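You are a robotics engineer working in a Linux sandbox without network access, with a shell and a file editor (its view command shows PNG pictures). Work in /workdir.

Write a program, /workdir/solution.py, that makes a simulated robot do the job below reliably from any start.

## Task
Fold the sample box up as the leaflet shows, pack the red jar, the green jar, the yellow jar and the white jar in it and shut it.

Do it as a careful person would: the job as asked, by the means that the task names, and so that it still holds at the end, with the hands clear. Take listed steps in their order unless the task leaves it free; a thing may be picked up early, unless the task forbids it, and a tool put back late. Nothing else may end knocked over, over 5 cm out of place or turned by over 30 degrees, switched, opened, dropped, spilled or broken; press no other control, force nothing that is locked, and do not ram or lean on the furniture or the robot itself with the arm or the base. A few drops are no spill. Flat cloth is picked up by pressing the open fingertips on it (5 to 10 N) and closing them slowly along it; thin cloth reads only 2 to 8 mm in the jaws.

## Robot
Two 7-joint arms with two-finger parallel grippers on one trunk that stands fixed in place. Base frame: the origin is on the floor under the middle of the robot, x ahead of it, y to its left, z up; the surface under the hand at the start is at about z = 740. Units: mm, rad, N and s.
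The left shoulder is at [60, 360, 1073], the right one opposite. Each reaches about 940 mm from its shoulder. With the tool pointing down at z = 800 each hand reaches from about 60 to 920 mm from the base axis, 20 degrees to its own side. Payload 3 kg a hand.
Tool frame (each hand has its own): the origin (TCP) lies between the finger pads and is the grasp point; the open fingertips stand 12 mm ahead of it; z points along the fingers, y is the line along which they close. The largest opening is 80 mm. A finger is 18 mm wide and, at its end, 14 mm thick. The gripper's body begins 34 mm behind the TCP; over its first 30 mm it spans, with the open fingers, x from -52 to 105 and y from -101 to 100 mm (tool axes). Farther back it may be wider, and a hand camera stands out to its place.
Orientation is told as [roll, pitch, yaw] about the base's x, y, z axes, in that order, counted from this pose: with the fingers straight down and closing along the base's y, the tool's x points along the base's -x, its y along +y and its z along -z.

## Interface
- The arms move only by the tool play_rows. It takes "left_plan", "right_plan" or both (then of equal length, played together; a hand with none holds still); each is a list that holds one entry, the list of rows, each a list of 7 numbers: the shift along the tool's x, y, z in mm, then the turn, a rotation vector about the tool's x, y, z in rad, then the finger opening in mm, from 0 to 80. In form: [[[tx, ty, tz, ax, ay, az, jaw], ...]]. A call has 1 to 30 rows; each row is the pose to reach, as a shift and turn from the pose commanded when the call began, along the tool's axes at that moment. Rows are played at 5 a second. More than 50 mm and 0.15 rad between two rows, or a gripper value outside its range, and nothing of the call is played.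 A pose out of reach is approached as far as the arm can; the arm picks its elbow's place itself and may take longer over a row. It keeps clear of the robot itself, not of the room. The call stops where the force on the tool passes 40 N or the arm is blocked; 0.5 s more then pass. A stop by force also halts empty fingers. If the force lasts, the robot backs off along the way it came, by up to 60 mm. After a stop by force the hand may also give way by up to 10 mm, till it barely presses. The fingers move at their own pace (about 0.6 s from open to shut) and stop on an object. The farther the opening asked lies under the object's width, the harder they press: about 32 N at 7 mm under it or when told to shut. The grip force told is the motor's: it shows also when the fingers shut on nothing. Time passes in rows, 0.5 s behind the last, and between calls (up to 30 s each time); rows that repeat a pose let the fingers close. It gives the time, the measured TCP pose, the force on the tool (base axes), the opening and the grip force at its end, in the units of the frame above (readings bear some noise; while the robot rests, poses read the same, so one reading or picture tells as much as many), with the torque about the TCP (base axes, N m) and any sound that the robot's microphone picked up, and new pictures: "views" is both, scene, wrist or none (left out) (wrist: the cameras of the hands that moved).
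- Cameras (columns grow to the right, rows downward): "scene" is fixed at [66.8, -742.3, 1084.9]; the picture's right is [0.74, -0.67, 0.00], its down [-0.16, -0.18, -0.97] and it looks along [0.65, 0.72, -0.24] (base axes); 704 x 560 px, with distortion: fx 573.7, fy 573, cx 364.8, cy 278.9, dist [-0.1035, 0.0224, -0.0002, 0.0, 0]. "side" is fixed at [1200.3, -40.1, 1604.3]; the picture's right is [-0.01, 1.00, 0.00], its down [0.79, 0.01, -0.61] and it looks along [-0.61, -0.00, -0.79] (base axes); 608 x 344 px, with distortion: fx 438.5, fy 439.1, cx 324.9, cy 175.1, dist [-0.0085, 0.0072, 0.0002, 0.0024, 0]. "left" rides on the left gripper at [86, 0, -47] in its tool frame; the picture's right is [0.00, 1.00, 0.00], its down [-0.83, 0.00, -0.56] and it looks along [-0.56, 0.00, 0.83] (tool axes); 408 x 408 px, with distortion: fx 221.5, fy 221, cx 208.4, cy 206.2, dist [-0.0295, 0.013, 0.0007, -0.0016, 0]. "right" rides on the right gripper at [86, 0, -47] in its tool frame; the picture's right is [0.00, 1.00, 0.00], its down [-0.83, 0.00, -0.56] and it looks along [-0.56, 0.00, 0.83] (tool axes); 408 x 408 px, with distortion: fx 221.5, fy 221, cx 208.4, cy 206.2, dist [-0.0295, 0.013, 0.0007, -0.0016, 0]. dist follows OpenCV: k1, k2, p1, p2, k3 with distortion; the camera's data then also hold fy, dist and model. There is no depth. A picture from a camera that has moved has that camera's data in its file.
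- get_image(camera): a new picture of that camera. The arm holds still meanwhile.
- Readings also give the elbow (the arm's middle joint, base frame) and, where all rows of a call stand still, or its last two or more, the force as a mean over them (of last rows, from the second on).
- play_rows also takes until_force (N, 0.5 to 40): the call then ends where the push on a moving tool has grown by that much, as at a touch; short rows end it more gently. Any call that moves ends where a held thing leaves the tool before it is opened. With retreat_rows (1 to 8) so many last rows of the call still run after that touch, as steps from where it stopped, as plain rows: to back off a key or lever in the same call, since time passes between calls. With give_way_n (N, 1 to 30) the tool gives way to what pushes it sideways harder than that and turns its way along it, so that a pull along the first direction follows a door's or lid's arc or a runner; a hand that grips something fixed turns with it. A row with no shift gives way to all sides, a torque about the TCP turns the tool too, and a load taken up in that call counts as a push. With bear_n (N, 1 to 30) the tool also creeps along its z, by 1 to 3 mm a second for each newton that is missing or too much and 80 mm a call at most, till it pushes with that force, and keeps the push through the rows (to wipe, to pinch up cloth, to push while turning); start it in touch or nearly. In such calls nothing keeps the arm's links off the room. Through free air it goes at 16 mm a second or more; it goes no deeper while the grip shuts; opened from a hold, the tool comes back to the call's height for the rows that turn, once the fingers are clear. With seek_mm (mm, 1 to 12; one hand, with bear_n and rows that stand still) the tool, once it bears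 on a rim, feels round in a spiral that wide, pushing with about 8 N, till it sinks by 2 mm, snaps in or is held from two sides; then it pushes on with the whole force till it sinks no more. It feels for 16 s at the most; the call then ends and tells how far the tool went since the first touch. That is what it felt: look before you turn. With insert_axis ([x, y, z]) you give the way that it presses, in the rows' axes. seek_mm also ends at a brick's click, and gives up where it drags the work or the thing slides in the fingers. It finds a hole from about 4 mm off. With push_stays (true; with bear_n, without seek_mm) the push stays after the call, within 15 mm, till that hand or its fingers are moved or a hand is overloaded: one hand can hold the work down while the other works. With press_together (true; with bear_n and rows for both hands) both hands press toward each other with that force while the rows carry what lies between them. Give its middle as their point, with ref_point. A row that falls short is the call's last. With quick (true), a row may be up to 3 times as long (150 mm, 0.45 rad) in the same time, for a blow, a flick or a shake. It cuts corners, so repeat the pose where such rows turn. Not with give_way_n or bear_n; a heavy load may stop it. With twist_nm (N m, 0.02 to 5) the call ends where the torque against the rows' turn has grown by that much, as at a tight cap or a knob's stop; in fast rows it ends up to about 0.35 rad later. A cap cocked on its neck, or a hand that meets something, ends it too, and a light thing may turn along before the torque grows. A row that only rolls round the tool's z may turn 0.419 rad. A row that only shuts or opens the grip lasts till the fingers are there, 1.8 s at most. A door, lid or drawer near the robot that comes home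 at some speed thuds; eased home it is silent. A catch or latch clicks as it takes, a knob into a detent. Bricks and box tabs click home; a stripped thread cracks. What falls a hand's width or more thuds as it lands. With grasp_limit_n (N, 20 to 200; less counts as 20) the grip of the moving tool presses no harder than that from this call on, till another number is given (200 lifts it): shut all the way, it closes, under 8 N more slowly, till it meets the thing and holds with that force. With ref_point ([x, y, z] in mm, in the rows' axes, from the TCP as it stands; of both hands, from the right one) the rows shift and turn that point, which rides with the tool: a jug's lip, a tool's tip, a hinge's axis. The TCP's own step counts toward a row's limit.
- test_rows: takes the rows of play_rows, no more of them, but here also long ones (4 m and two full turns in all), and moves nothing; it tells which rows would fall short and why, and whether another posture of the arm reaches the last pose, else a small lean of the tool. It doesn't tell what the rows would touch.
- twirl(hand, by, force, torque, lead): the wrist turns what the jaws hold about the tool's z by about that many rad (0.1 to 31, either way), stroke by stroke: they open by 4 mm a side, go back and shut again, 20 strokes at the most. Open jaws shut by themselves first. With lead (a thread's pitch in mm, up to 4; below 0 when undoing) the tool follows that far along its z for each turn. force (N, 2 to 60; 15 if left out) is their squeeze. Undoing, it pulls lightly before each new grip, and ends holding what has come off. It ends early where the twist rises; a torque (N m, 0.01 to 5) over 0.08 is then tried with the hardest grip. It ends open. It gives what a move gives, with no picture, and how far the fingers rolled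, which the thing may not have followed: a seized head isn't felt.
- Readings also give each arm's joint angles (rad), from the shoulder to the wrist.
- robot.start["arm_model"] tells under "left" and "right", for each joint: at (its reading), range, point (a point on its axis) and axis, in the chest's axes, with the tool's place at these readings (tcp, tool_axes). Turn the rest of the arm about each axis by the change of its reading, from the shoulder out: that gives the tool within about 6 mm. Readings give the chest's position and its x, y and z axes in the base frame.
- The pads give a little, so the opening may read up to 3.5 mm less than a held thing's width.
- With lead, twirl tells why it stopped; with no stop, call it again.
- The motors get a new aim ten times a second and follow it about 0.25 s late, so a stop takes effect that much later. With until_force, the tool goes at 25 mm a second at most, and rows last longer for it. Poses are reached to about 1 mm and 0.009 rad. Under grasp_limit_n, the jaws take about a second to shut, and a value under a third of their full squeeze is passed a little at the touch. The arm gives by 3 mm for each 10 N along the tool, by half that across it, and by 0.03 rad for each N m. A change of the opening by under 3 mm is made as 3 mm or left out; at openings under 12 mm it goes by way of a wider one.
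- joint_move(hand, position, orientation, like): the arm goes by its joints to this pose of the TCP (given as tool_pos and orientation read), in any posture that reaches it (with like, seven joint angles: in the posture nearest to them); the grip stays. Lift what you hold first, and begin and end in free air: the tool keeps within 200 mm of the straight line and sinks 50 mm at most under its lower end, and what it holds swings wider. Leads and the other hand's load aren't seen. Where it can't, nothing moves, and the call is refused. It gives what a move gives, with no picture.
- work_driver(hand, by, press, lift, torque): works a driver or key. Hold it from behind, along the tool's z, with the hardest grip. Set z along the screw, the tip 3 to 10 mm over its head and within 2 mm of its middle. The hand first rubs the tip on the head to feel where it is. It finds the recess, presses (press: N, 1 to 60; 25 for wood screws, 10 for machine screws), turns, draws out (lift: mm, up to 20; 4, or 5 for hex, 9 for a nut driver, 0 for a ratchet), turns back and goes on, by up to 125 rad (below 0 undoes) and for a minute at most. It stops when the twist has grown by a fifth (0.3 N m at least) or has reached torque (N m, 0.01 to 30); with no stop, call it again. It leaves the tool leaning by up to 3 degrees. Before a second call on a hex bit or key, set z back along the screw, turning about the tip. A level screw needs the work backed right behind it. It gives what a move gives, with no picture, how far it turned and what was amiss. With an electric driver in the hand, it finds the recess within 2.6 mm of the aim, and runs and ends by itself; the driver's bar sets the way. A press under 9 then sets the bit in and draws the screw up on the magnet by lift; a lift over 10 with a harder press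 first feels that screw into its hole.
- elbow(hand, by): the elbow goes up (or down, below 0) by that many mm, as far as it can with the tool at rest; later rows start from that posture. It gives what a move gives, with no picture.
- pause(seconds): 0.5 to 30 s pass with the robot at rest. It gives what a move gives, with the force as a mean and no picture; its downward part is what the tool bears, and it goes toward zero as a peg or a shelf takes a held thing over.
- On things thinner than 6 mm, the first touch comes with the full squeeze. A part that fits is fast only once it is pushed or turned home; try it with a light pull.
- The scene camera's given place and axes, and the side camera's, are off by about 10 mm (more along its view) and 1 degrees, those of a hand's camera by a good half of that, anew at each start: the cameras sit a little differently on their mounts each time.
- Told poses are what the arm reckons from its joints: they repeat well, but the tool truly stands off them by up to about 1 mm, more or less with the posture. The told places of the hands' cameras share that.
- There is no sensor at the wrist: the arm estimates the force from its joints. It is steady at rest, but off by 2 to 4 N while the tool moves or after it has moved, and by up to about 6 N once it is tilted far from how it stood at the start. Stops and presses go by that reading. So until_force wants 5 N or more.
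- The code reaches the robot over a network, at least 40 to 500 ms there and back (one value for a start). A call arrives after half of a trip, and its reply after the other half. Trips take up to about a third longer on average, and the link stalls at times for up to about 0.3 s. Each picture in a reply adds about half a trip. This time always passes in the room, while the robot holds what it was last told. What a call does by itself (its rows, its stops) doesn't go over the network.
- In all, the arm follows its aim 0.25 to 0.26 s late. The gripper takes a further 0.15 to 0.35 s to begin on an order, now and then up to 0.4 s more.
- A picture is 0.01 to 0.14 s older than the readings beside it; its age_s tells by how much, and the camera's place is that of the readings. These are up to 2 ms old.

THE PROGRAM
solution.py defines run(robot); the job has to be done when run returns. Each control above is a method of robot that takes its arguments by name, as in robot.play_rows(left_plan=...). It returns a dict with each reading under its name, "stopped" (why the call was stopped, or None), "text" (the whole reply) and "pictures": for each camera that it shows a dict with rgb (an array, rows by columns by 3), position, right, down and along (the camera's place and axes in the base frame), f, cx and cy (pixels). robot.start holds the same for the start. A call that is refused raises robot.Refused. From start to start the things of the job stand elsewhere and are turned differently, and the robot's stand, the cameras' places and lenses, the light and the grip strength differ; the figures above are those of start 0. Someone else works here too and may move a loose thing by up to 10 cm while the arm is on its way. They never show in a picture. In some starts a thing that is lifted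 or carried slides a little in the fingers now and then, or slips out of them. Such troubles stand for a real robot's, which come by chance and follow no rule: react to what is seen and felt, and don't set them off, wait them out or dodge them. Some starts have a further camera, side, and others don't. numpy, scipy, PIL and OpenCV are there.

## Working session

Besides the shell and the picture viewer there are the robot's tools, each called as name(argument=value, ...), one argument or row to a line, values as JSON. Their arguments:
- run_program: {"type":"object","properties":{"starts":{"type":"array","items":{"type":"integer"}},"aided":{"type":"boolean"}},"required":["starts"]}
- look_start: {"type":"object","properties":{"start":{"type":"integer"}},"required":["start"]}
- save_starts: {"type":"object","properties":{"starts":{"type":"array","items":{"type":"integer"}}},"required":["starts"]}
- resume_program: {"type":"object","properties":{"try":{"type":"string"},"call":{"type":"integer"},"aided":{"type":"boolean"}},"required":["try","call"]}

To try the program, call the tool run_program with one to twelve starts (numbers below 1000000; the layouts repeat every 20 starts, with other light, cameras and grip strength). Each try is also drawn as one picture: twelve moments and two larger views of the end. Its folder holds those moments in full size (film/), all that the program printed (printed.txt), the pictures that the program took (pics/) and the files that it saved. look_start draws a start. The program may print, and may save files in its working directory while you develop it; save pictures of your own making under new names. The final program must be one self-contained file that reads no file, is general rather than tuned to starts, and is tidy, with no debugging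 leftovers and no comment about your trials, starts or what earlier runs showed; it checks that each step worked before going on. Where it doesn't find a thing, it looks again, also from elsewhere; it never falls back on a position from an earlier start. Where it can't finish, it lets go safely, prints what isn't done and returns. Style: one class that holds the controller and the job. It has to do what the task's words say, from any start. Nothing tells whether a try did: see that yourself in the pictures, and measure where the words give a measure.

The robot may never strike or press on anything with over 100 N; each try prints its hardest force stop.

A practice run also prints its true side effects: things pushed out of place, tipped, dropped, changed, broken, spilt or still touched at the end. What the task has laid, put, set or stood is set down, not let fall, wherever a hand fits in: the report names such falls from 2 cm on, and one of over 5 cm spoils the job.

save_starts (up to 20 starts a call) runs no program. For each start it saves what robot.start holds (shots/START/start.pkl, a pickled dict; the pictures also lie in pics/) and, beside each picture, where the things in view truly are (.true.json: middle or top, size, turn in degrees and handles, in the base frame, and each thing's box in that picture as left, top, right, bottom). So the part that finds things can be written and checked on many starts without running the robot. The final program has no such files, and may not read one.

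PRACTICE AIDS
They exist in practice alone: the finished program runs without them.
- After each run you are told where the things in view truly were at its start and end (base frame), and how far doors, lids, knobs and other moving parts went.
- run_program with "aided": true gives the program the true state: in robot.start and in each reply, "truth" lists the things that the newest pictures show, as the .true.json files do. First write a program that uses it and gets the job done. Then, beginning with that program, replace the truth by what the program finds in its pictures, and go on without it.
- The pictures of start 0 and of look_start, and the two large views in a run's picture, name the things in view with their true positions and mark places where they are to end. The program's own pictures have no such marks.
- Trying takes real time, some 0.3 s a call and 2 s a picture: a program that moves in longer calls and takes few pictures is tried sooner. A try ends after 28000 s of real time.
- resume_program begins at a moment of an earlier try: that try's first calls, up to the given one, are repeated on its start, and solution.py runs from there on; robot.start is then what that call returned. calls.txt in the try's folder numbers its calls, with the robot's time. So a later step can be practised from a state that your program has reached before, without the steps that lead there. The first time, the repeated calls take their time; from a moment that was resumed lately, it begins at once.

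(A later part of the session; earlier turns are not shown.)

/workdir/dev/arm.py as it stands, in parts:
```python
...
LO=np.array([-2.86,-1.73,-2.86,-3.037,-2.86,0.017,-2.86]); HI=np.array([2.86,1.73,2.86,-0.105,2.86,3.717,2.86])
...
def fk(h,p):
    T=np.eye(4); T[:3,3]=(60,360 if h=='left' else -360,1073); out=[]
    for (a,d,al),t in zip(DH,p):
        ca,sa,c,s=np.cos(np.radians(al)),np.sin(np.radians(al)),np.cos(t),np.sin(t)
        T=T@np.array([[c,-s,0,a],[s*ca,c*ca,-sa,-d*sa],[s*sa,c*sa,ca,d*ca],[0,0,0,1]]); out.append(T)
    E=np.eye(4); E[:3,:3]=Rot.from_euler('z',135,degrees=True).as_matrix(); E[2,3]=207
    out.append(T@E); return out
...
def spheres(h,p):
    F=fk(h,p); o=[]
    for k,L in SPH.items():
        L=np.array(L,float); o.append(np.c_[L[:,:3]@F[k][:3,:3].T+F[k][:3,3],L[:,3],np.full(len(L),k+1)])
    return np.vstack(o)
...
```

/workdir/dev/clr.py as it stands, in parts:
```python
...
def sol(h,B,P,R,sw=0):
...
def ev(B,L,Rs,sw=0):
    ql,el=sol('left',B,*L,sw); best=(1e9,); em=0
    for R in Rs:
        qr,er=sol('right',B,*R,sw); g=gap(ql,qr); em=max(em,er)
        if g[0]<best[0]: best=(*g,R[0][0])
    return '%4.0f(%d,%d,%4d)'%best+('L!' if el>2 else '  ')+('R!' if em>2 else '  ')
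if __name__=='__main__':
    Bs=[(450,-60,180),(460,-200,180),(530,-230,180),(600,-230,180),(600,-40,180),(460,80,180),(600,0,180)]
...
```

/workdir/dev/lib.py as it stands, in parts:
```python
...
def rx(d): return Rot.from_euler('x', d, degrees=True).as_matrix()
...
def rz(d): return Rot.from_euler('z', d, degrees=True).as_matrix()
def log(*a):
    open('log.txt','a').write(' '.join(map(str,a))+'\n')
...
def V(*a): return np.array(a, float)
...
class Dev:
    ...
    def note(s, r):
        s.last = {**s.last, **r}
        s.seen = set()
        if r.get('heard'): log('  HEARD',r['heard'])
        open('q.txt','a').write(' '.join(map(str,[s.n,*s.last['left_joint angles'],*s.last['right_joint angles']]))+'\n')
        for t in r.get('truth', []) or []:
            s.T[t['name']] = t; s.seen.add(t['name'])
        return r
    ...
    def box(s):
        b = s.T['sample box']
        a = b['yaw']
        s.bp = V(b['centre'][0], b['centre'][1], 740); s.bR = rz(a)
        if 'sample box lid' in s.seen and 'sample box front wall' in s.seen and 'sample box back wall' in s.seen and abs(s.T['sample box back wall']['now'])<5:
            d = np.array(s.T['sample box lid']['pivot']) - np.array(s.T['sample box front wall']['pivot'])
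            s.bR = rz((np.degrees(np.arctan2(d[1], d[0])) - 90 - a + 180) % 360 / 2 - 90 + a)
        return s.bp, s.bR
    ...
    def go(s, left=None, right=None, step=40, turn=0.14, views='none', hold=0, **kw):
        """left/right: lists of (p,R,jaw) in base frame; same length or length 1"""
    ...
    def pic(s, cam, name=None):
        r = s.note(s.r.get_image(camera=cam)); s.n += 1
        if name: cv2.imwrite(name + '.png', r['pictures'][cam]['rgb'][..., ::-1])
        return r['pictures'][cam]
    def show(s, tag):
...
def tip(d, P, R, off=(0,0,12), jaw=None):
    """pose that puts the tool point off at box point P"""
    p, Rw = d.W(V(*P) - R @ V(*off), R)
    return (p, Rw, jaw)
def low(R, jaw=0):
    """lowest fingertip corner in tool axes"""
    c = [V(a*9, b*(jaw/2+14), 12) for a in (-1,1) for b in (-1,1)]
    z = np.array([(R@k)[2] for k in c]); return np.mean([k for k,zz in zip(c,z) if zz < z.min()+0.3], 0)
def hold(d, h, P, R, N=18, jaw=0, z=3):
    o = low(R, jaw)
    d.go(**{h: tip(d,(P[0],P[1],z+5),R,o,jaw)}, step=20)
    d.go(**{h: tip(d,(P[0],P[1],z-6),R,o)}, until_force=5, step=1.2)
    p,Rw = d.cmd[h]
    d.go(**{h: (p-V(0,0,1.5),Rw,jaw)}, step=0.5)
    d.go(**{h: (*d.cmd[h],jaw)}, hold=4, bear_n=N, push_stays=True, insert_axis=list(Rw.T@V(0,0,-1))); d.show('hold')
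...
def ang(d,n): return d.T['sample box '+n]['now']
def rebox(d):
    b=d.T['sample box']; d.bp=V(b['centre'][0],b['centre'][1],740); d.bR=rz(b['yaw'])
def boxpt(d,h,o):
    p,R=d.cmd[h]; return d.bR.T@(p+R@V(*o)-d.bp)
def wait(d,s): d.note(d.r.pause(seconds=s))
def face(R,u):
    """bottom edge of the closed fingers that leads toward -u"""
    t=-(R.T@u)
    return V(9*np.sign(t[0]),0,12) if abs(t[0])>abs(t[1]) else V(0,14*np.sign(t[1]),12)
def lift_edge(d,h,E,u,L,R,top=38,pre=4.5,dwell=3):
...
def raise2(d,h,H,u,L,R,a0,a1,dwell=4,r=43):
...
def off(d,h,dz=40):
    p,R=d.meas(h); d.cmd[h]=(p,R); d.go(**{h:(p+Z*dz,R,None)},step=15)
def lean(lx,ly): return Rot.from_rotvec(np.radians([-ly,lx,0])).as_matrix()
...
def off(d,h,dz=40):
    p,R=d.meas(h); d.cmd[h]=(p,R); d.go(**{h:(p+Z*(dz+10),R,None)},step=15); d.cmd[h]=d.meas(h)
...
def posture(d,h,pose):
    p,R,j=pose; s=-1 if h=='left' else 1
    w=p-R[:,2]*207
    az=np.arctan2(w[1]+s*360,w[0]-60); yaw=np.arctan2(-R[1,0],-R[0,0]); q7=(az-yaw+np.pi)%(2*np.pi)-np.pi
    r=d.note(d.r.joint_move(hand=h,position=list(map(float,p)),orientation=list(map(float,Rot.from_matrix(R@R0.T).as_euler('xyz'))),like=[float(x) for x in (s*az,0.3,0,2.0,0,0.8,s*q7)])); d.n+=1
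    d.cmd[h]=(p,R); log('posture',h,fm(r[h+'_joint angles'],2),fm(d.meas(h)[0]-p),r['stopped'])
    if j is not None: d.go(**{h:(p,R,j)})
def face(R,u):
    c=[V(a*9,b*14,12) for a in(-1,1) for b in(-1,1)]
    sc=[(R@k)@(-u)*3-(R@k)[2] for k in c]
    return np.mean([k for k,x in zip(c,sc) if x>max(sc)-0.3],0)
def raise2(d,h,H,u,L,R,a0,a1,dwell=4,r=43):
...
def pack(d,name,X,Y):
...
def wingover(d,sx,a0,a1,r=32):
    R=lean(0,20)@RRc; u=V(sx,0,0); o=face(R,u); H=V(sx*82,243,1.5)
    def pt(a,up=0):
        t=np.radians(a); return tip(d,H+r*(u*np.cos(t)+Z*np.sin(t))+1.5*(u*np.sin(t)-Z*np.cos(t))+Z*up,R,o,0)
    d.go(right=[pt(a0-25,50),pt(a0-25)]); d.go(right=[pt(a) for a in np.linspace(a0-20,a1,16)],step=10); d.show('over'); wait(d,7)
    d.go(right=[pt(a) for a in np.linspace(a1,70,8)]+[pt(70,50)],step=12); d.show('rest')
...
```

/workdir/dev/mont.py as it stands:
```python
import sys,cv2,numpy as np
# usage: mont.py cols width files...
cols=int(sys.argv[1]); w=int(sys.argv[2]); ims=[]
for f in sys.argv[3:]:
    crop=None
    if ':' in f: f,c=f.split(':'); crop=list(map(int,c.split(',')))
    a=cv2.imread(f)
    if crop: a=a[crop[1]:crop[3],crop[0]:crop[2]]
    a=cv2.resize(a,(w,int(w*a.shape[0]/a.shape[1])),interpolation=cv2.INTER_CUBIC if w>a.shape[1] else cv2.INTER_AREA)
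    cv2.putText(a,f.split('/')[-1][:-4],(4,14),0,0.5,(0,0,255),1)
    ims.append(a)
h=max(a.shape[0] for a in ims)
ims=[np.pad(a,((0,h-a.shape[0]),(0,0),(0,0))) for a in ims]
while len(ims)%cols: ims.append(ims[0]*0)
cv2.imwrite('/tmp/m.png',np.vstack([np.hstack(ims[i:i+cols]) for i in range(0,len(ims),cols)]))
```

```bash
cd /workdir; dev/LL | grep -v 'jar\|^\[-\|set:\|stopped in row . \|stopped in row .. (left hand)$' | cut -c1-210; tail -1 runs/034*/calls.txt
```

```text
/workdir/runs/034_start2
[3] f: box (0,0,2) y-180 t0 | top=79 Lw=80 Rw=13 flap=171 | L (-0.3,156.7,17.4) F(2,-3,25) w50 R F(3,-2,2)
[6] rest: box (0,0,2) y-180 t0 | top=79 Lw=80 Rw=13 flap=102 | L (-0.3,156.8,17.4) F(1,-2,24) w50 R F(1,-3,1)
[10] touch (130.6,243.0,2.0): box (0,0,2) y-180 t0 | top=79 Lw=80 Rw=13 flap=102 | L (-0.4,156.9,17.4) F(2,-3,25) w50 R F(1,-1,2)
[11] over: box (0,0,2) y-180 t0 | top=79 Lw=80 Rw=13 flap=102 | L (-0.4,157.0,17.4) F(2,-3,26) w50 R F(2,-2,2)
[13] rest: box (0,1,2) y-180 t0 | top=79 Lw=80 Rw=13 flap=102 | L (-0.4,157.1,17.4) F(-1,-1,23) w50 R F(2,-1,0)
[16] over: box (0,1,2) y-180 t0 | top=79 Lw=153 Rw=13 flap=102 | L (-0.4,157.1,17.4) F(1,-2,24) w50 R F(-3,-1,2)
[17] rest: box (0,1,2) y-180 t0 | top=79 Lw=91 Rw=13 flap=102 | L (-0.3,157.2,17.4) F(1,-2,25) w50 R F(1,-1,-1)
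  SHORT left [ -2.8   1.5 -16.3] []
[0.8, -1.8, 0.0] [0.8, -0.8, -0.7]
  HEARD click, click
[53] hold: box (0,0,1) y-180 t0 | top=82 Rw=13 flap=102 | L (-1.1,-73.1,71.7) F(5,1,20) w70
posture right (-0.26,0.01,0.16,2.71,0.00,0.41,-0.11) (0.9,0.0,0.5) None
  stopped: stopped in row 12 (right hand)
[61] edge (-0.0,272.8,1.5): box (0,0,1) y-180 t0 | top=86 Lw=91 Rw=13 flap=109 | L (-1.5,-73.2,71.5) F(4,1,20) w70 R F(2,1,-0)
[64] lifted: box (-0,-1,1) y-180 t0 | top=86 bw=18 lid=26 Lw=91 Rw=13 flap=103 | bw~19 L (-1.7,-73.2,71.4) F(4,1,19) w70 R F(2,3,-0)
[65] off: box (-0,-1,1) y-180 t0 | top=86 bw=3 lid=7 Lw=91 Rw=13 flap=102 | bw~3 L (-1.7,-73.2,71.4) F(4,1,20) w70 R F(1,-1,1)
[66] lifted: box (-0,-1,1) y-180 t0 | top=86 bw=3 lid=7 Lw=91 Rw=13 flap=102 | bw~3 L (-1.7,-73.2,71.4) F(4,1,20) w70 R F(1,-1,1)
posture right (-0.20,-0.05,-0.04,2.63,0.53,0.72,-2.24) (-0.3,0.2,0.1) None
[70] behind: box (-0,-1,1) y-180 t0 | top=87 bw=3 lid=7 Lw=91 Rw=13 flap=102 | bw~3 L (-1.8,-73.2,71.4) F(4,1,20) w70 R F(2,-2,1) w70
[72] a44: box (-0,-1,1) y-180 t0 | top=88 bw=18 lid=35 Lw=91 Rw=13 flap=102 | bw~18 L (-1.8,-73.5,71.2) F(2,1,19) w70 R F(3,-1,-1) w70
[74] a90: box (-0,-1,1) y-180 t0 | top=89 bw=64 lid=36 Lw=91 Rw=13 flap=102 | bw~65 L (-1.9,-73.5,71.2) F(2,1,19) w70
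[76] b24: box (-0,-1,1) y-180 t0 | top=89 bw=82 lid=35 Lw=91 Rw=13 flap=102 | bw~82 L (-1.9,-73.5,71.2) F(2,1,20) w70
[78] b30: box (-0,-1,1) y-180 t0 | top=89 bw=88 lid=33 Lw=91 Rw=13 flap=102 | bw~88 L (-1.9,-73.4,71.2) F(2,1,19) w70 R F(3,-1,2) w70
[80] b36: box (-0,-1,1) y-180 t0 | Lbe=90 Rbe=90 top=89 bw=90 lid=35 Lw=91 Rw=13 flap=102 | bw~91 L (-1.9,-73.4,71.1) F(2,1,19) w70 R F(1,-1,1) w70
[82] b42: box (-0,-1,1) y-180 t0 | Lbe=90 Rbe=90 top=89 bw=90 lid=41 Lw=91 Rw=13 flap=102 | bw~91 L (-1.9,-73.4,71.1) F(2,0,19) w70 R F(2,0,2) w70
[84] b48: box (-0,-1,1) y-180 t0 | Lbe=90 Rbe=90 top=89 bw=90 lid=47 Lw=91 Rw=13 flap=102 | bw~91 L (-1.9,-73.4,71.1) F(2,1,19) w70 R F(1,-0,1) w70
[86] b54: box (-0,-1,1) y-180 t0 | Lbe=90 Rbe=90 top=89 bw=90 lid=53 Lw=91 Rw=13 flap=102 | bw~91 L (-1.9,-73.4,71.1) F(2,0,19) w70 R F(2,-2,2) w70
[89] L off: box (-0,-3,1) y-180 t0 | Lbe=90 Rbe=90 top=90 bw=90 lid=53 Lw=91 Rw=13 flap=102 | bw~91 L (-0.2,-192.9,94.9) F(3,1,-2) w70 R F(2,-2,2) w70
[91] b62: box (-0,-17,1) y180 t0 | Lbe=90 top=90 bw=90 lid=56 Lw=91 Rw=13 flap=102 | bw~91 L (-0.1,-193.3,94.7) F(2,2,-1) w70 R F(1,-0,1) w70
[93] b70: box (-0,-17,1) y-180 t0 | Lbe=90 Rbe=90 top=90 bw=90 lid=65 Lw=91 Rw=13 flap=102 | bw~91 L (-0.1,-193.3,94.7) F(1,2,-1) w70 R F(2,-2,4) w70
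[95] b74: box (-0,-17,1) y-180 t0 | Lbe=90 Rbe=90 top=90 bw=90 lid=70 Lw=91 Rw=13 flap=102 | bw~91 L (-0.0,-193.3,94.7) F(1,2,-1) w70 R F(2,-1,2) w70
[97] b78: box (-0,-17,1) y-180 t0 | Lbe=90 Rbe=90 top=90 bw=90 lid=75 Lw=91 Rw=8 flap=102 | bw~91 L (-0.1,-193.4,94.7) F(1,2,-1) w70 R F(-1,-2,3) w70
[99] b84: box (-0,-17,1) y-180 t0 | Lbe=90 Rbe=90 top=90 bw=90 lid=82 Lw=91 Rw=-2 flap=102 | bw~91 L (-0.1,-193.4,94.7) F(1,2,-1) w70 R F(2,-3,4) w70
[101] b90: box (-0,-17,1) y-180 t0 | Lbe=90 Rbe=90 top=90 bw=90 lid=89 Lw=91 Rw=-15 flap=102 | bw~91 L (-0.0,-193.3,94.7) F(1,2,-1) w70 R F(3,-3,6) w70
368 650.8 s get_image
```

```bash
cd /workdir; cat > dev/e21.py <<'E'
def run(robot):
    d = Dev(robot); d.pic('side'); d.box(); rebox(d); d.jaw.update(left=70,right=70)
    p,R=d.cmd['right']
    d.go(right=(p-Z*6,R,70),step=1,until_force=15); d.pic('side'); d.show('pressed')
    for t in (1,10,20):
        wait(d,t); d.show(f'w{t}'); log(d.last['right_mean force'] if 'right_mean force' in d.last else '')
    for dz in (6,14,25,40,60):
        d.go(right=(p+Z*dz,R,70),step=3,hold=3); d.pic('side'); d.show(f'up{dz}')
    d.pic('left')
E
cat dev/lib.py dev/e21.py > solution.py
```

```text
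(no output)
```

resume_program(
  try="034_start2",
  call=368,
  aided=true,
)

```text
start 2: the program ran to its end; ended at 696 s after 17 calls; force stops 0; side effects: sample box lid is still touched; picture: runs/035_start2/film.png
truly, at the start (base frame, mm): sample box middle [470.0, -57.0, 741.0], turned 180.0 degrees; red jar middle [502.0, 350.0, 755.0], turned -162.0 degrees; sample box inside top [470.0, -58.0, 743.0], turned 180.0 degrees; green jar middle [417.0, 248.0, 755.0], turned 177.0 degrees; yellow jar middle [497.0, 210.0, 755.0], turned -104.0 degrees; white jar middle [342.0, 332.0, 755.0], turned 156.0 degrees; box leaflet middle [766.0, -203.0, 873.0], turned -100.0 degrees; sample box left side middle [583.0, -57.0, 741.0], turned to -0.0 degrees (shut 90.0, open 0.0); sample box left front ear middle [584.0, 45.0, 741.0], turned to -0.0 degrees (shut 90.0, open 0.0); sample box left back ear middle [582.0, -160.0, 741.0], turned to 0.0 degrees (shut 90.0, open 0.0); sample box front wall middle [471.0, 47.0, 741.0], turned to -0.0 degrees (shut 90.0, open 0.0); sample box back wall middle [469.0, -160.0, 741.0], turned to -0.0 degrees (shut 90.0, open 0.0); sample box wall top middle [471.0, 76.0, 741.0], turned to -0.0 degrees (shut 90.0, open 0.0); sample box inner wall middle [471.0, 106.0, 741.0], turned to -0.0 degrees (shut 90.0, open 0.0); sample box left lid wing middle [571.0, -262.0, 741.0], turned to 0.0 degrees (shut 90.0, open 0.0); sample box lid middle [469.0, -258.0, 741.0], turned to 0.0 degrees (shut 90.0, open 0.0)
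truly, at the end (base frame, mm): sample box middle [461.0, -84.0, 741.0], turned -180.0 degrees; red jar middle [492.0, -110.0, 758.0], turned -163.0 degrees; sample box inside top [461.0, -86.0, 743.0], turned -180.0 degrees; green jar middle [492.0, -61.0, 758.0], turned 177.0 degrees; yellow jar middle [432.0, -110.0, 758.0], turned -104.0 degrees; white jar middle [431.0, -61.0, 758.0], turned 156.0 degrees; sample box lid flap middle [461.0, -39.0, 852.0], turned to 101.7 degrees (shut 90.0, open 0.0); sample box lid middle [461.0, -107.0, 833.0], turned to 63.3 degrees (shut 90.0, open 0.0); sample box left lid wing middle [543.0, -93.0, 818.0], turned to 91.3 degrees (shut 90.0, open 0.0); sample box wall top middle [461.0, -10.0, 795.0], turned to 89.7 degrees (shut 90.0, open 0.0); sample box right lid wing middle [359.0, -105.0, 836.0], turned to -2.2 degrees (shut 90.0, open 0.0); sample box front wall middle [461.0, -7.0, 768.0], turned to 89.5 degrees (shut 90.0, open 0.0); sample box left side middle [548.0, -84.0, 768.0], turned to 89.2 degrees (shut 90.0, open 0.0); sample box right side middle [374.0, -84.0, 768.0], turned to 89.1 degrees (shut 90.0, open 0.0); sample box back wall middle [461.0, -164.0, 768.0], turned to 83.4 degrees (shut 90.0, open 0.0); sample box left back ear middle [519.0, -157.0, 768.0], turned to 89.1 degrees (shut 90.0, open 0.0)
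truly, parts that move: sample box left side turns from 90 (shut) to 0 (open) degrees: -0 at the start, -0 to 89.2 on the way, 89.2 at the end; sample box left front ear turns from 90 (shut) to 0 (open) degrees: -0 at the start, -0 to -0 on the way, -0 at the end; sample box left back ear turns from 90 (shut) to 0 (open) degrees: 0 at the start, 0 to 90 on the way, 89.1 at the end; sample box front wall turns from 90 (shut) to 0 (open) degrees: -0 at the start, -0 to 90.5 on the way, 89.5 at the end; sample box back wall turns from 90 (shut) to 0 (open) degrees: -0 at the start, -0.1 to 90.5 on the way, 83.4 at the end; sample box wall top turns from 90 (shut) to 0 (open) degrees: -0 at the start, -0 to 89.7 on the way, 89.7 at the end; sample box inner wall turns from 90 (shut) to 0 (open) degrees: -0 at the start, -0 to -0 on the way, -0 at the end; sample box left lid wing turns from 90 (shut) to 0 (open) degrees: 0 at the start, 0 to 153.6 on the way, 91.3 at the end
```

```bash
cd /workdir; dev/LL | cut -c1-210; python3 dev/mont.py 3 500 $(ls runs/035_start2/pics/*side.png | sed -n '3p;$p' | sed 's/$/:150,80,390,260/') $(ls runs/035_start2/pics/*left.png | tail -1)
```

```text
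/workdir/runs/035_start2
  stopped: stopped in row 5 (right hand)
[3] pressed: box (0,0,1) y-180 t0 | Lbe=90 Rbe=90 top=90 bw=90 lid=89 Lw=91 Rw=-16 flap=102 | bw~91 L (0.2,-176.2,94.5) F(1,2,-1) w70 R F(1,-2,3) w70
[3] w1: box (0,0,1) y-180 t0 | Lbe=90 Rbe=90 top=90 bw=90 lid=89 Lw=91 Rw=-16 flap=102 | bw~91 L (0.2,-176.1,94.5) F(1,1,-1) w70 R F(2,-2,4) w70
[-1.97, 2.13, 3.73]
[3] w10: box (0,0,1) y-180 t0 | Lbe=90 Rbe=90 top=90 bw=90 lid=89 Lw=91 Rw=-16 flap=102 | bw~91 L (0.2,-176.1,94.5) F(1,1,-1) w70 R F(2,-2,4) w70
[-2.01, 1.84, 3.74]
[3] w20: box (0,0,1) y-180 t0 | Lbe=90 Rbe=90 top=90 bw=90 lid=89 Lw=91 Rw=-16 flap=102 | bw~89 L (0.1,-176.1,94.5) F(1,1,-1) w70 R F(2,-1,3) w70
[-1.95, 1.51, 3.73]
[5] up6: box (0,0,1) y-180 t0 | Lbe=90 Rbe=90 top=90 bw=90 lid=86 Lw=91 Rw=-10 flap=102 | bw~91 L (0.1,-176.1,94.5) F(1,1,-1) w70 R F(1,0,1) w70
[7] up14: box (0,0,1) y-180 t0 | Lbe=90 Rbe=90 top=90 bw=90 lid=81 Lw=91 Rw=-2 flap=102 | bw~89 L (0.1,-176.1,94.5) F(1,1,-1) w70 R F(2,-3,1) w70
[9] up25: box (0,0,1) y-180 t0 | top=90 bw=86 lid=77 Lw=91 Rw=-2 flap=102 | bw~86 L (0.1,-176.1,94.5) F(1,1,-1) w70 R F(2,-2,2) w70
[11] up40: box (0,0,1) y-180 t0 | top=90 bw=85 lid=71 Lw=91 Rw=-2 flap=102 | bw~85 L (0.1,-176.1,94.5) F(1,1,-1) w70 R F(1,-2,0) w70
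[13] up60: box (0,0,1) y-180 t0 | top=90 bw=83 lid=63 Lw=91 Rw=-2 flap=102 | bw~83 L (0.1,-176.1,94.5) F(1,1,-1) w70 R F(2,-2,0) w70
```

View /tmp/m.png

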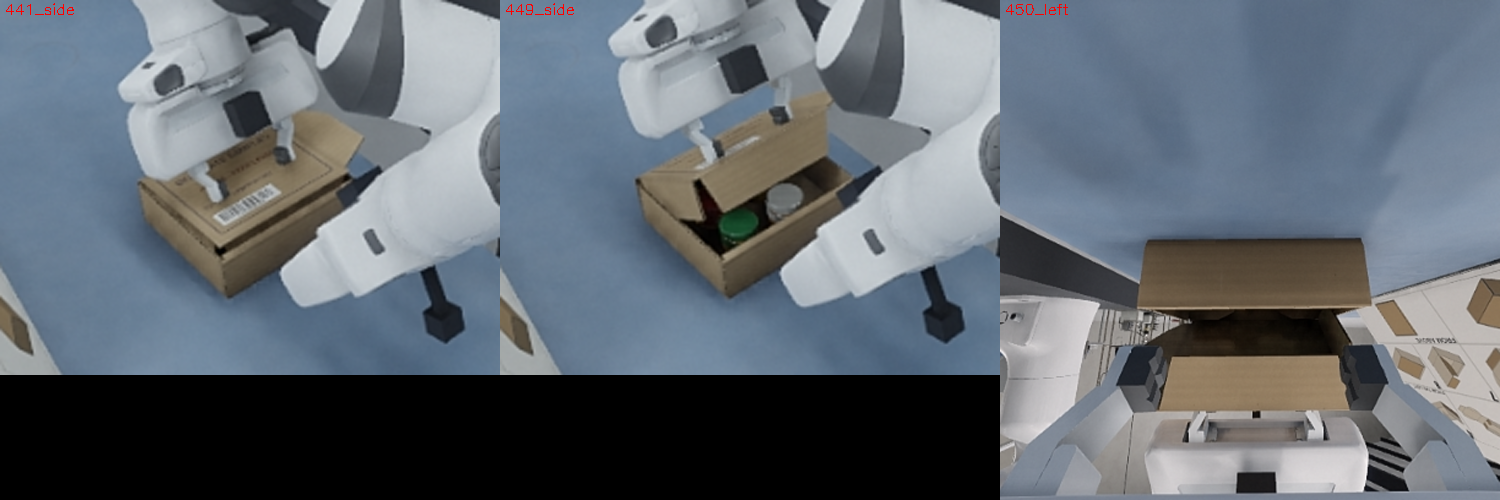

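```bash
cd /workdir; sed -n 234,240p runs/028_start2/calls.txt; cat >> dev/lib.py <<'E'
def touch(d,h,R,o,P,u,dist,jaw=0,N=6):
    """creep along u until a push is felt twice at the same place"""
    end=V(*P)+V(*u)*dist; last=None
    for i in range(5):
        r=d.go(**{h:tip(d,end,R,o,jaw)},step=1.2,until_force=N); Q=boxpt(d,h,o)
        if not r['stopped']: return None
        if last is not None and np.linalg.norm(Q-last)<1.5: return last
        last=Q
        if np.linalg.norm(np.array(r[h+'_wrist_force'])@(d.bR@V(*u)))>N: return Q
    return last
def raise3(d,h,H,u,L,R,a1,a0=15,dwell=7,r=32):
    H=V(*H); u=V(*u); o=face(R,u); g=lambda P,**k: d.go(**{h:tip(d,P,R,o,0)},**k)
    z=2.0+(R@o)[2]-(R@low(R))[2]
    P=H+u*(L+6); P[2]=z
    g(P+Z*40); g(P,step=8)
    Q=touch(d,h,R,o,P,-u,14); d.show(f'touch {Q}')
    if Q is not None: H=Q-u*(L*np.cos(np.radians(a0))); H[2]=1.5
    dz=1.5+L*np.sin(np.radians(a0))-z
    def pt(a):
        t=np.radians(a); e=u*np.cos(t)+Z*np.sin(t); n=u*np.sin(t)-Z*np.cos(t)
        if a<90: return H+(L-np.interp(a,[40,80],[2.5,0]))*e+np.interp(a,[40,80],[0,1.5])*n-Z*np.interp(a,[a0,30,90],[dz,max(dz,12),L-r])
        return H+r*e+1.5*n
    w=[tip(d,pt(a),R,o) for a in np.linspace(a0,a1,int((a1-a0)/6)+2)]
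    d.go(**{h:w},step=10); d.show('over'); wait(d,dwell)
    d.go(**{h:[tip(d,pt(a),R,o) for a in np.linspace(a1,0.45*a1,6)]},step=14); P=boxpt(d,h,o); g(P+u*6+Z*45); d.show('rest')
def wait(d,s): d.note(d.r.pause(seconds=s)); d.n+=1
def pinchlift(d,f0):
    RL=lean(0,-45)@rz(-90)@D; B=V(0,76.5,1.5)
    d.go(left=[tip(d,(0,-90,110),rz(-90)@D,jaw=70),tip(d,(0,-73,90),RL,low(RL,70),70)])
    hold(d,'left',(0,-73),RL,N=20,jaw=70,z=56)
    def ps(a,up=0,jaw=None):
        l=min(10,0.4*a); R=rx(a+l+f0-90)@D
        return tip(d,B+rx(a)@V(0,53,0)+rx(a+l)@V(0,143,0)+rx(a+l+f0)@V(0,22,0)-R[:,2]*up,R,jaw=jaw)
    posture(d,'right',ps(0,90,40)); d.go(right=ps(0,0,40),step=20); d.go(right=ps(0,0,0),hold=3); d.show('pinch')
    d.go(right=[ps(a) for a in range(4,45,4)],step=20); d.pic('side'); d.show('lift')
    wait(d,5)
    d.go(right=[ps(a) for a in (38,30,22)],step=20); d.go(right=ps(22,0,50),hold=2); d.go(right=ps(22,50,50)); d.pic('side'); d.show('released')
def fing(d,P,n,lam,jaw):
    """front finger's tip against the plane through P with outward normal n"""
    R=lean(0,lam)@D; c=[V(0,jaw/2+k,12) for k in (0,14)]
    o=min(c,key=lambda k:(R@k)@n); mid=(c[0]+c[1])/2
    return tip(d,P+n*((R@(mid-o))@n),R,mid,jaw)
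def cup(d,th,back=0):
    t=np.radians(th); lam=th+np.degrees(np.arcsin((1.5-1.8*np.sin(t)+10.5*np.cos(t))/80))
    return tip(d,(0,78.3+back,44),lean(0,lam)@D,(0,-40,12),80)
def lidup(d):
    B=V(0,76.5,1.5); H=V(0,76.5,54.5)
    def p0(a,out=0,up=0):
        R=lean(0,np.interp(a,[15,40],[20,45]))@D
        return tip(d,B+rx(a)@V(0,196,0)+V(0,out-3,up)+R[:,2]*18,R,(0,14,12),0)
    p,R=d.cmd['right']; d.go(right=[(p+d.bR@V(0,70,10),R,0),p0(14,16,90),p0(14,16)]); d.pic('side'); d.show('behind')
    d.go(right=[p0(a,-np.interp(a,[14,30],[0,4])) for a in range(14,50,4)],step=10); d.pic('side'); d.show('a46')
    d.go(right=[fing(d,B+rx(a)@V(0,172,-1.5),-rx(a)@Z,np.interp(a,[50,90],[45,55]),np.interp(a,[50,90],[0,80])) for a in range(52,91,6)],step=15); d.pic('side'); d.show('a90')
    d.go(right=[fing(d,H+rx(180-t)@V(0,np.interp(t,[55,90],[86,119]),-1.5),-rx(180-t)@Z,np.interp(t,[55,90],[61,55]),80) for t in (90,84,78,72,66,60)],step=15); d.pic('side'); d.show('t60')
    for T in ((55,50,45),(40,35,30)):
        r=d.go(right=[cup(d,t) for t in T],step=5,until_force=12); d.pic('side'); d.show(f't{T[-1]}')
E
cat > dev/e22.py <<'E'
def run(robot):
    d = Dev(robot); d.pic('side'); d.box(); rebox(d); d.jaw.update(left=50,right=0)
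    RR=rz(90)@D; RP=lean(0,20)@RR
    wingover(d,-1,80,155)
    d.go(right=[tip(d,(-100,250,90),RP,jaw=0),tip(d,(140,235,90),RP,jaw=0)])
    raise3(d,'right',(82,243,1.5),(1,0,0),45.5,RP,155)
    d.go(right=[tip(d,(110,330,90),RP,jaw=0),tip(d,(0,345,90),RP,jaw=0),tip(d,(0,345,70),D,jaw=0)])
    lift_edge(d,'right',(0,316.5,0),(0,1,0),44,D,top=42,pre=4)
    d.go(right=[tip(d,(0,350,60),D,jaw=0),tip(d,(0,350,60),RP,jaw=0)])
    raise2(d,'right',(0,272.5,1.5),(0,1,0),44,RP,18,122,dwell=7,r=33)
    d.go(right=tip(d,(60,330,150),RP,jaw=0))
    off(d,'left',100); d.pic('side'); rebox(d); f0=ang(d,'lid flap')
    for n,X,Y in (('red jar',-30,25),('yellow jar',30,25),('green jar',-30,-22),('white jar',30,-22)): pack(d,n,X,Y)
    d.pic('side'); rebox(d)
    pinchlift(d,f0); lidup(d)
E
cat dev/lib.py dev/e22.py > solution.py
```

```text
234 401.3 s play_rows
235 402.2 s play_rows
236 403.1 s play_rows
237 403.2 s get_image
238 407.0 s play_rows
239 408.0 s play_rows
240 409.1 s play_rows
```

resume_program(
  try="028_start2",
  call=237,
  aided=true,
)

```text
start 2: the program ran to its end; ended at 610 s after 98 calls; force stops 0; side effects: sample box roll is still touched; sample box inner is still touched; sample box lid is still touched; picture: runs/036_start2/film.png
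truly, at the start (base frame, mm): sample box middle [470.0, -57.0, 741.0], turned 180.0 degrees; red jar middle [502.0, 350.0, 755.0], turned -162.0 degrees; sample box inside top [470.0, -58.0, 743.0], turned 180.0 degrees; green jar middle [417.0, 248.0, 755.0], turned 177.0 degrees; yellow jar middle [497.0, 210.0, 755.0], turned -104.0 degrees; white jar middle [342.0, 332.0, 755.0], turned 156.0 degrees; box leaflet middle [766.0, -203.0, 873.0], turned -100.0 degrees; sample box left side middle [583.0, -57.0, 741.0], turned to -0.0 degrees (shut 90.0, open 0.0); sample box left front ear middle [584.0, 45.0, 741.0], turned to -0.0 degrees (shut 90.0, open 0.0); sample box left back ear middle [582.0, -160.0, 741.0], turned to 0.0 degrees (shut 90.0, open 0.0); sample box front wall middle [471.0, 47.0, 741.0], turned to -0.0 degrees (shut 90.0, open 0.0); sample box back wall middle [469.0, -160.0, 741.0], turned to -0.0 degrees (shut 90.0, open 0.0); sample box wall top middle [471.0, 76.0, 741.0], turned to -0.0 degrees (shut 90.0, open 0.0); sample box inner wall middle [471.0, 106.0, 741.0], turned to -0.0 degrees (shut 90.0, open 0.0); sample box left lid wing middle [571.0, -262.0, 741.0], turned to 0.0 degrees (shut 90.0, open 0.0); sample box lid middle [469.0, -258.0, 741.0], turned to 0.0 degrees (shut 90.0, open 0.0)
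truly, at the end (base frame, mm): sample box middle [462.0, -94.0, 742.0], turned -180.0 degrees; red jar middle [492.0, -119.0, 759.0], turned -163.0 degrees; sample box inside top [462.0, -95.0, 743.0], turned -180.0 degrees; green jar middle [492.0, -71.0, 758.0], turned 177.0 degrees; yellow jar middle [432.0, -119.0, 759.0], turned -104.0 degrees; sample box wall top middle [462.0, -20.0, 794.0], turned to 91.8 degrees (shut 90.0, open 0.0); sample box inner wall middle [462.0, -24.0, 768.0], turned to 87.5 degrees (shut 90.0, open 0.0); sample box front wall middle [462.0, -17.0, 768.0], turned to 89.5 degrees (shut 90.0, open 0.0); sample box lid middle [462.0, -119.0, 846.0], turned to 44.2 degrees (shut 90.0, open 0.0); sample box back wall middle [462.0, -170.0, 769.0], turned to 90.5 degrees (shut 90.0, open 0.0); sample box right front ear middle [405.0, -20.0, 768.0], turned to 89.6 degrees (shut 90.0, open 0.0); sample box right back ear middle [405.0, -167.0, 769.0], turned to 90.0 degrees (shut 90.0, open 0.0); sample box left back ear middle [520.0, -166.0, 769.0], turned to 90.0 degrees (shut 90.0, open 0.0); sample box lid flap middle [462.0, -48.0, 888.0], turned to 68.5 degrees (shut 90.0, open 0.0); sample box right lid wing middle [380.0, -102.0, 834.0], turned to 90.2 degrees (shut 90.0, open 0.0); sample box left lid wing middle [544.0, -102.0, 834.0], turned to 91.2 degrees (shut 90.0, open 0.0)
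truly, parts that move: sample box left side turns from 90 (shut) to 0 (open) degrees: -0 at the start, -0 to 89.3 on the way, 89.3 at the end; sample box left front ear turns from 90 (shut) to 0 (open) degrees: -0 at the start, -0 to 90.7 on the way, 89.6 at the end; sample box left back ear turns from 90 (shut) to 0 (open) degrees: 0 at the start, 0 to 90 on the way, 90 at the end; sample box front wall turns from 90 (shut) to 0 (open) degrees: -0 at the start, -0 to 90.6 on the way, 89.5 at the end; sample box back wall turns from 90 (shut) to 0 (open) degrees: -0 at the start, -0.2 to 90.5 on the way, 90.5 at the end; sample box wall top turns from 90 (shut) to 0 (open) degrees: -0 at the start, -0 to 91.8 on the way, 91.8 at the end; sample box inner wall turns from 90 (shut) to 0 (open) degrees: -0 at the start, -0 to 101.6 on the way, 87.5 at the end; sample box left lid wing turns from 90 (shut) to 0 (open) degrees: 0 at the start, 0 to 153.5 on the way, 91.2 at the end
```

```bash
cd /workdir; dev/LL | grep -v 'jar\|^\[-\|^\[[0-9]\.\|set:\|stopped in row . \|stopped in row .. (left hand)$' | cut -c1-210; tail -1 runs/036*/calls.txt;  python3 dev/mont.py 4 400 $(ls runs/036_start2/pics/*side.png | tail -8 | sed 's/$/:150,80,390,260/')
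```

```text
/workdir/runs/036_start2
[3] over: box (0,0,2) y-180 t0 | in=100 Lw=152 Rw=13 | L (-0.2,156.3,17.4) F(2,-1,25) w50 R F(-0,-4,2)
[5] rest: box (0,0,2) y-180 t0 | in=100 Lw=91 Rw=13 | L (-0.2,156.3,17.4) F(2,-1,24) w50 R F(1,-1,0)
  stopped: stopped in row 12 (right hand)
[10] touch [123.5 243.    2. ]: box (0,0,2) y-180 t0 | in=100 Lw=91 Rw=14 | L (-0.2,156.3,17.4) F(0,-0,24) w50 R F(6,0,0)
[11] over: box (0,0,2) y-180 t0 | in=100 Lw=91 Rw=152 | L (-0.8,156.2,17.4) F(0,-1,26) w50 R F(3,-2,3)
[14] rest: box (0,0,2) y-180 t0 | in=100 Lw=91 Rw=90 | L (-0.8,156.3,17.4) F(1,-0,26) w50 R F(2,-0,0)
  stopped: stopped in row 11 (right hand)
[20] edge (-0.0,316.7,1.5): box (0,0,2) y-180 t0 | in=100 Lw=91 Rw=90 | L (-0.8,156.3,17.4) F(1,0,24) w50 R F(1,0,-1)
[22] lifted: box (-0,-1,2) | in=100 Lw=91 Rw=90 flap=38 | L (-0.9,155.7,17.5) F(1,-2,25) w50 R F(5,13,7)
[23] off: box (-0,-1,2) | in=100 Lw=91 Rw=90 flap=16 | L (-0.9,155.7,17.5) F(2,-2,25) w50 R F(2,-2,1)
[27] over: box (-0,-1,2) | in=100 Lw=91 Rw=90 flap=120 | L (-0.9,155.8,17.5) F(1,-2,25) w50 R F(1,2,2)
[30] rest: box (-0,-1,2) | in=100 Lw=91 Rw=90 flap=70 | L (-0.9,155.8,17.5) F(1,-2,24) w50 R F(1,-1,-1)
  SHORT left [ -3.2   1.2 -16.3] []
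  HEARD click, click
[67] hold: box (0,0,1) y-180 t0 | Lfe=91 Rfe=91 top=82 in=97 flap=70 | L (-0.6,-74.7,71.5) F(4,1,18) w70
posture right (-0.09,0.07,-0.12,2.63,0.62,0.62,-0.75) (0.2,0.0,0.2) None
[71] pinch: box (-1,0,1) y-180 t0 | Ls=89 Lfe=91 Rfe=91 top=87 in=93 Lw=91 Rw=90 flap=70 | L (-0.8,-74.3,71.1) F(5,-1,20) w71 R F(1,-0,2) w2
[73] lift: box (-1,0,2) y-180 t0 | Ls=89 top=88 in=91 lid=13 Lw=91 Rw=90 flap=69 | bw~42 L (-1.1,-74.3,71.0) F(4,2,21) w71
[78] released: box (-1,0,1) y-180 t0 | top=89 in=90 lid=-1 Rw=90 flap=70 | bw~15 L (-1.3,-74.2,70.9) F(3,1,19) w71
[80] behind: box (-1,0,1) y-180 t0 | top=89 in=90 lid=-2 Rw=90 flap=72 | bw~12 L (-1.4,-74.3,70.9) F(4,1,21) w71 R F(2,-1,0)
[82] a46: box (-2,-5,1) y-180 t0 | Ls=89 Rfe=91 fw=91 top=90 in=89 lid=9 Lw=91 Rw=90 flap=70 | bw~41 L (-2.5,-78.8,70.7) F(4,-7,19) w70 R F(1,-1,1)
[84] a90: box (-2,-6,2) y-180 t1 | Rs=89 top=91 in=88 lid=9 Lw=91 Rw=90 flap=70 | bw~80 L (-0.6,-72.0,63.3) F(3,6,19) w71 R F(-0,-1,0) w76
[86] t60: box (-2,-6,2) y-180 t0 | Lbe=90 Rbe=90 top=91 in=88 bw=90 lid=26 Rw=90 | bw~91 L (-0.7,-71.6,62.9) F(4,7,19) w71 R F(2,0,2) w80
[88] t45: box (-2,-6,2) y-180 t0 | Lbe=90 Rbe=90 top=91 in=88 bw=90 lid=40 flap=70 | bw~91 L (-0.7,-71.9,62.8) F(4,6,22) w71 R F(1,-1,2) w80
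[90] t30: box (-2,-7,2) y-180 t0 | Lbe=90 Rbe=90 top=92 in=88 bw=90 lid=44 flap=68 | bw~92 L (-0.8,-72.7,62.6) F(3,4,19) w70 R F(0,-1,2) w80
335 610.4 s get_image
```

View /tmp/m.png

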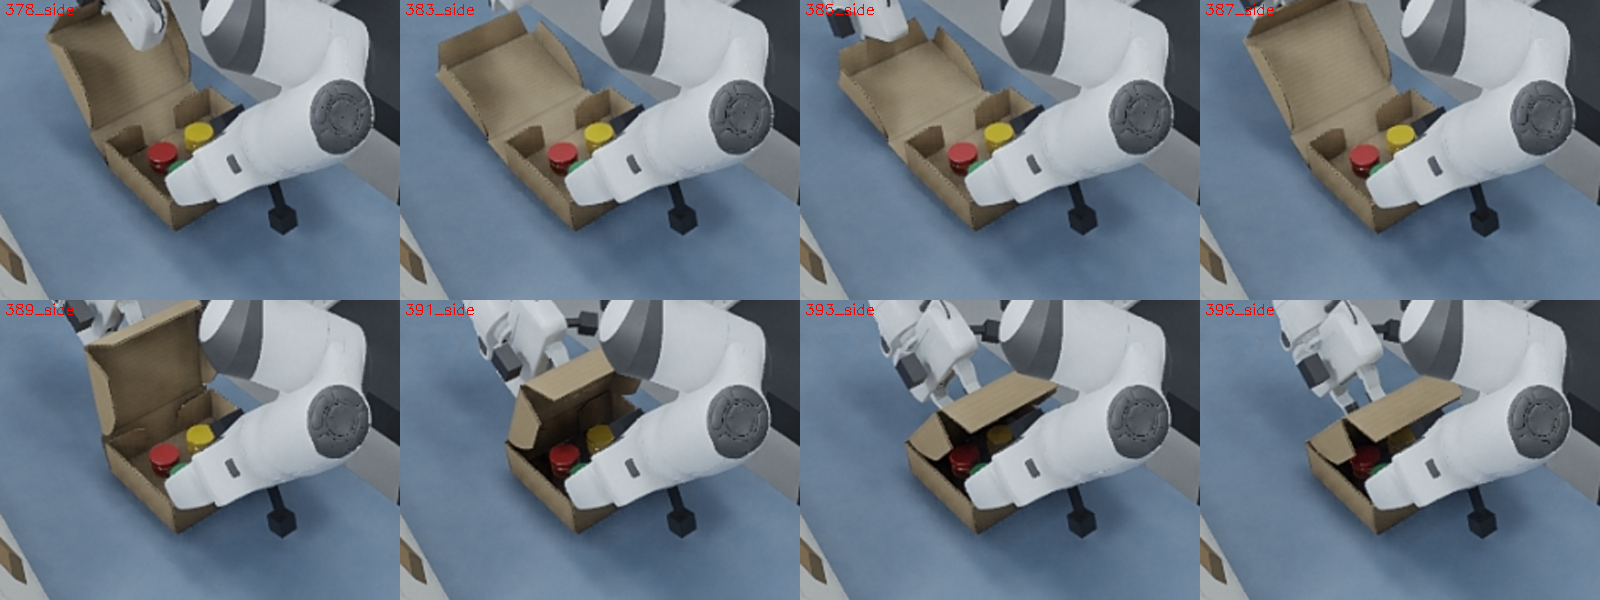

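```bash
cd /workdir; cat > /tmp/c.py <<'E'
import sys; sys.path.insert(0,'/workdir/dev')
from clr import *
np.set_printoptions(precision=2,suppress=True)
def rx(d): return Rot.from_euler('x', d, degrees=True).as_matrix()
Bs=[(459,-100,180),(460,0,180),(560,0,180),(600,-100,180),(460,-200,180)]
B=V(0,76.5,1.5)
for ll in (62,75):
  L=((0,-66,64),lean(0,-ll)@rz(90)@D)
  for Bb in Bs:
    q,e=sol('left',Bb,*L); S=spheres('left',q); print(ll,Bb,q,round(e,1),'minz',(S[:,2]-S[:,3])[S[:,4]>3].min().round()-740, S[(S[:,2]-S[:,3]).argmin(),4])
  for a in (55,65,75):
    print(ll,a,*[ev(Bb,L,[(B+rx(a)@V(0,53,0)+rx(a+10)@V(0,143,0)+rx(a+80)@V(0,22,0),rx(a-10)@D)]) for Bb in Bs])
E
python3 /tmp/c.py; grep -n . runs/036_start2/calls.txt | sed -n 290,306p | tr '\n' ';'
```

```text
62 (459, -100, 180) [ 0.67  1.36 -1.08 -2.42  0.14  3.31 -0.78] 0.0 minz 47.0 1.0
62 (460, 0, 180) [ 0.79  0.97 -1.13 -2.43 -1.26  2.89  0.41] 0.0 minz 47.0 1.0
62 (560, 0, 180) [-0.14  0.59 -0.16 -2.12 -1.56  2.21  0.3 ] 0.0 minz 47.0 1.0
62 (600, -100, 180) [-0.26  0.74 -0.22 -1.87 -1.58  2.32  0.16] 0.0 minz 47.0 1.0
62 (460, -200, 180) [ 0.35  1.37 -1.02 -2.19  0.42  3.38 -1.17] 0.0 minz 22.0 1.0
62 55   77(8,8,   0)       77(8,8,   0)       77(8,8,   0)       77(8,8,   0)       77(8,8,   0)    
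62 65   42(8,8,   0)       42(8,8,   0)       42(8,8,   0)       42(8,8,   0)       42(8,8,   0)    
62 75    9(8,8,   0)        9(8,8,   0)        9(8,8,   0)        9(8,8,   0)        9(8,8,   0)    
75 (459, -100, 180) [ 0.84  1.67 -1.08 -2.39  0.26  3.21 -0.63] 0.0 minz 8.0 1.0
75 (460, 0, 180) [ 0.93  1.2  -1.12 -2.42 -1.07  2.81  0.42] 0.0 minz 28.0 1.0
75 (560, 0, 180) [-0.02  0.69 -0.2  -2.09 -1.6   2.    0.41] 0.0 minz 28.0 1.0
75 (600, -100, 180) [-0.12  0.83 -0.3  -1.85 -1.64  2.15  0.31] 0.0 minz 28.0 1.0
75 (460, -200, 180) [ 0.52  1.73 -1.09 -2.16  0.59  3.31 -1.01] 0.0 minz -23.0 1.0
75 55  103(8,8,   0)      103(8,8,   0)      103(8,8,   0)      103(8,8,   0)      103(8,8,   0)    
75 65   67(8,8,   0)       67(8,8,   0)       67(8,8,   0)       67(8,8,   0)       67(8,8,   0)    
75 75   34(8,8,   0)       34(8,8,   0)       34(8,8,   0)       34(8,8,   0)       34(8,8,   0)    
290:290 534.1 s play_rows;291:291 535.2 s pause;292:292 536.4 s play_rows;293:293 537.5 s pause;294:294 541.0 s play_rows;295:295 543.2 s play_rows;296:296 545.0 s play_rows;297:297 546.2 s play_rows;298:298 552.7 s play_rows;299:299 554.5 s play_rows;300:300 555.5 s pause;301:301 556.9 s play_rows;302:302 558.0 s pause;303:303 562.1 s play_rows;304:304 564.4 s play_rows;305:305 566.1 s play_rows;306:306 567.3 s play_rows;
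```

```bash
cd /workdir; cat >> dev/arm.py <<'E'
def ik6(h,P,R,q3,p0,it=40):
    p=np.array(p0,float); p[2]=q3; idx=[0,1,3,4,5,6]
    for i in range(it):
        F=fk(h,p); T=F[-1]; e=np.r_[(P-T[:3,3])/300,Rot.from_matrix(R@T[:3,:3].T).as_rotvec()]
        n=np.linalg.norm(e)
        if n<1e-4: break
        J=np.array([np.r_[np.cross(F[k][:3,2],T[:3,3]-F[k][:3,3])/300,F[k][:3,2]] for k in idx]).T
        p[idx]+=J.T@np.linalg.solve(J@J.T+2e-3*np.eye(6),e*min(1,0.5/n)); p=np.clip(p,LO,HI)
    return p,n*300
E
python3 - <<'E'
s=open('/workdir/dev/arm.py').read()
a=s.index("if __name__"); b=s.index("def ik6")
open('/workdir/dev/arm.py','w').write(s[:a]+s[b:]+s[a:b])
E
cat > /tmp/c.py <<'E'
import sys; sys.path.insert(0,'/workdir/dev')
from clr import *
np.set_printoptions(precision=2,suppress=True)
for Bb in [(459,-100,180),(460,0,180),(560,0,180),(600,-100,180),(460,-200,180)]:
  for ll in (62,75):
    R=rz(Bb[2])@lean(0,-ll)@rz(90)@D; P=V(Bb[0],Bb[1],740)+rz(Bb[2])@V(0,-66,64)-R@V(0,0,12)
    w=P-R[:,2]*207; az=np.arctan2(w[1]-360,w[0]-60)
    for q3 in (0,):
      for q5 in (-1.5,):
        q,e=ik6('left',P,R,q3,[az,0.5,0,-2.2,q5,2.2,0.3]); S=spheres('left',q)
        print(Bb,ll,q3,q,round(e,1),(S[:,2]-S[:,3])[S[:,4]>3].min().round()-740)
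E
python3 /tmp/c.py
```

```text
(459, -100, 180) 62 0 [-0.58  0.51  0.   -2.28 -1.94  2.23  0.41] 0.0 47.0
(459, -100, 180) 75 0 [-0.5   0.59  0.   -2.28 -1.99  1.95  0.52] 0.0 28.0
(460, 0, 180) 62 0 [-0.36  0.44  0.   -2.41 -1.77  2.14  0.46] 0.0 47.0
(460, 0, 180) 75 0 [-0.27  0.54  0.   -2.39 -1.78  1.88  0.57] 0.0 28.0
(560, 0, 180) 62 0 [-0.29  0.59  0.   -2.12 -1.61  2.13  0.3 ] 0.0 47.0
(560, 0, 180) 75 0 [-0.22  0.68  0.   -2.09 -1.68  1.89  0.4 ] 0.0 28.0
(600, -100, 180) 62 0 [-0.45  0.73  0.   -1.87 -1.67  2.21  0.16] 0.0 47.0
(600, -100, 180) 75 0 [-0.39  0.8   0.   -1.85 -1.79  1.98  0.29] 0.0 28.0
(460, -200, 180) 62 0 [-0.75  0.61  0.   -2.07 -2.05  2.33  0.32] 0.0 47.0
(460, -200, 180) 75 0 [-0.69  0.68  0.   -2.09 -2.14  2.06  0.46] 0.0 28.0
```

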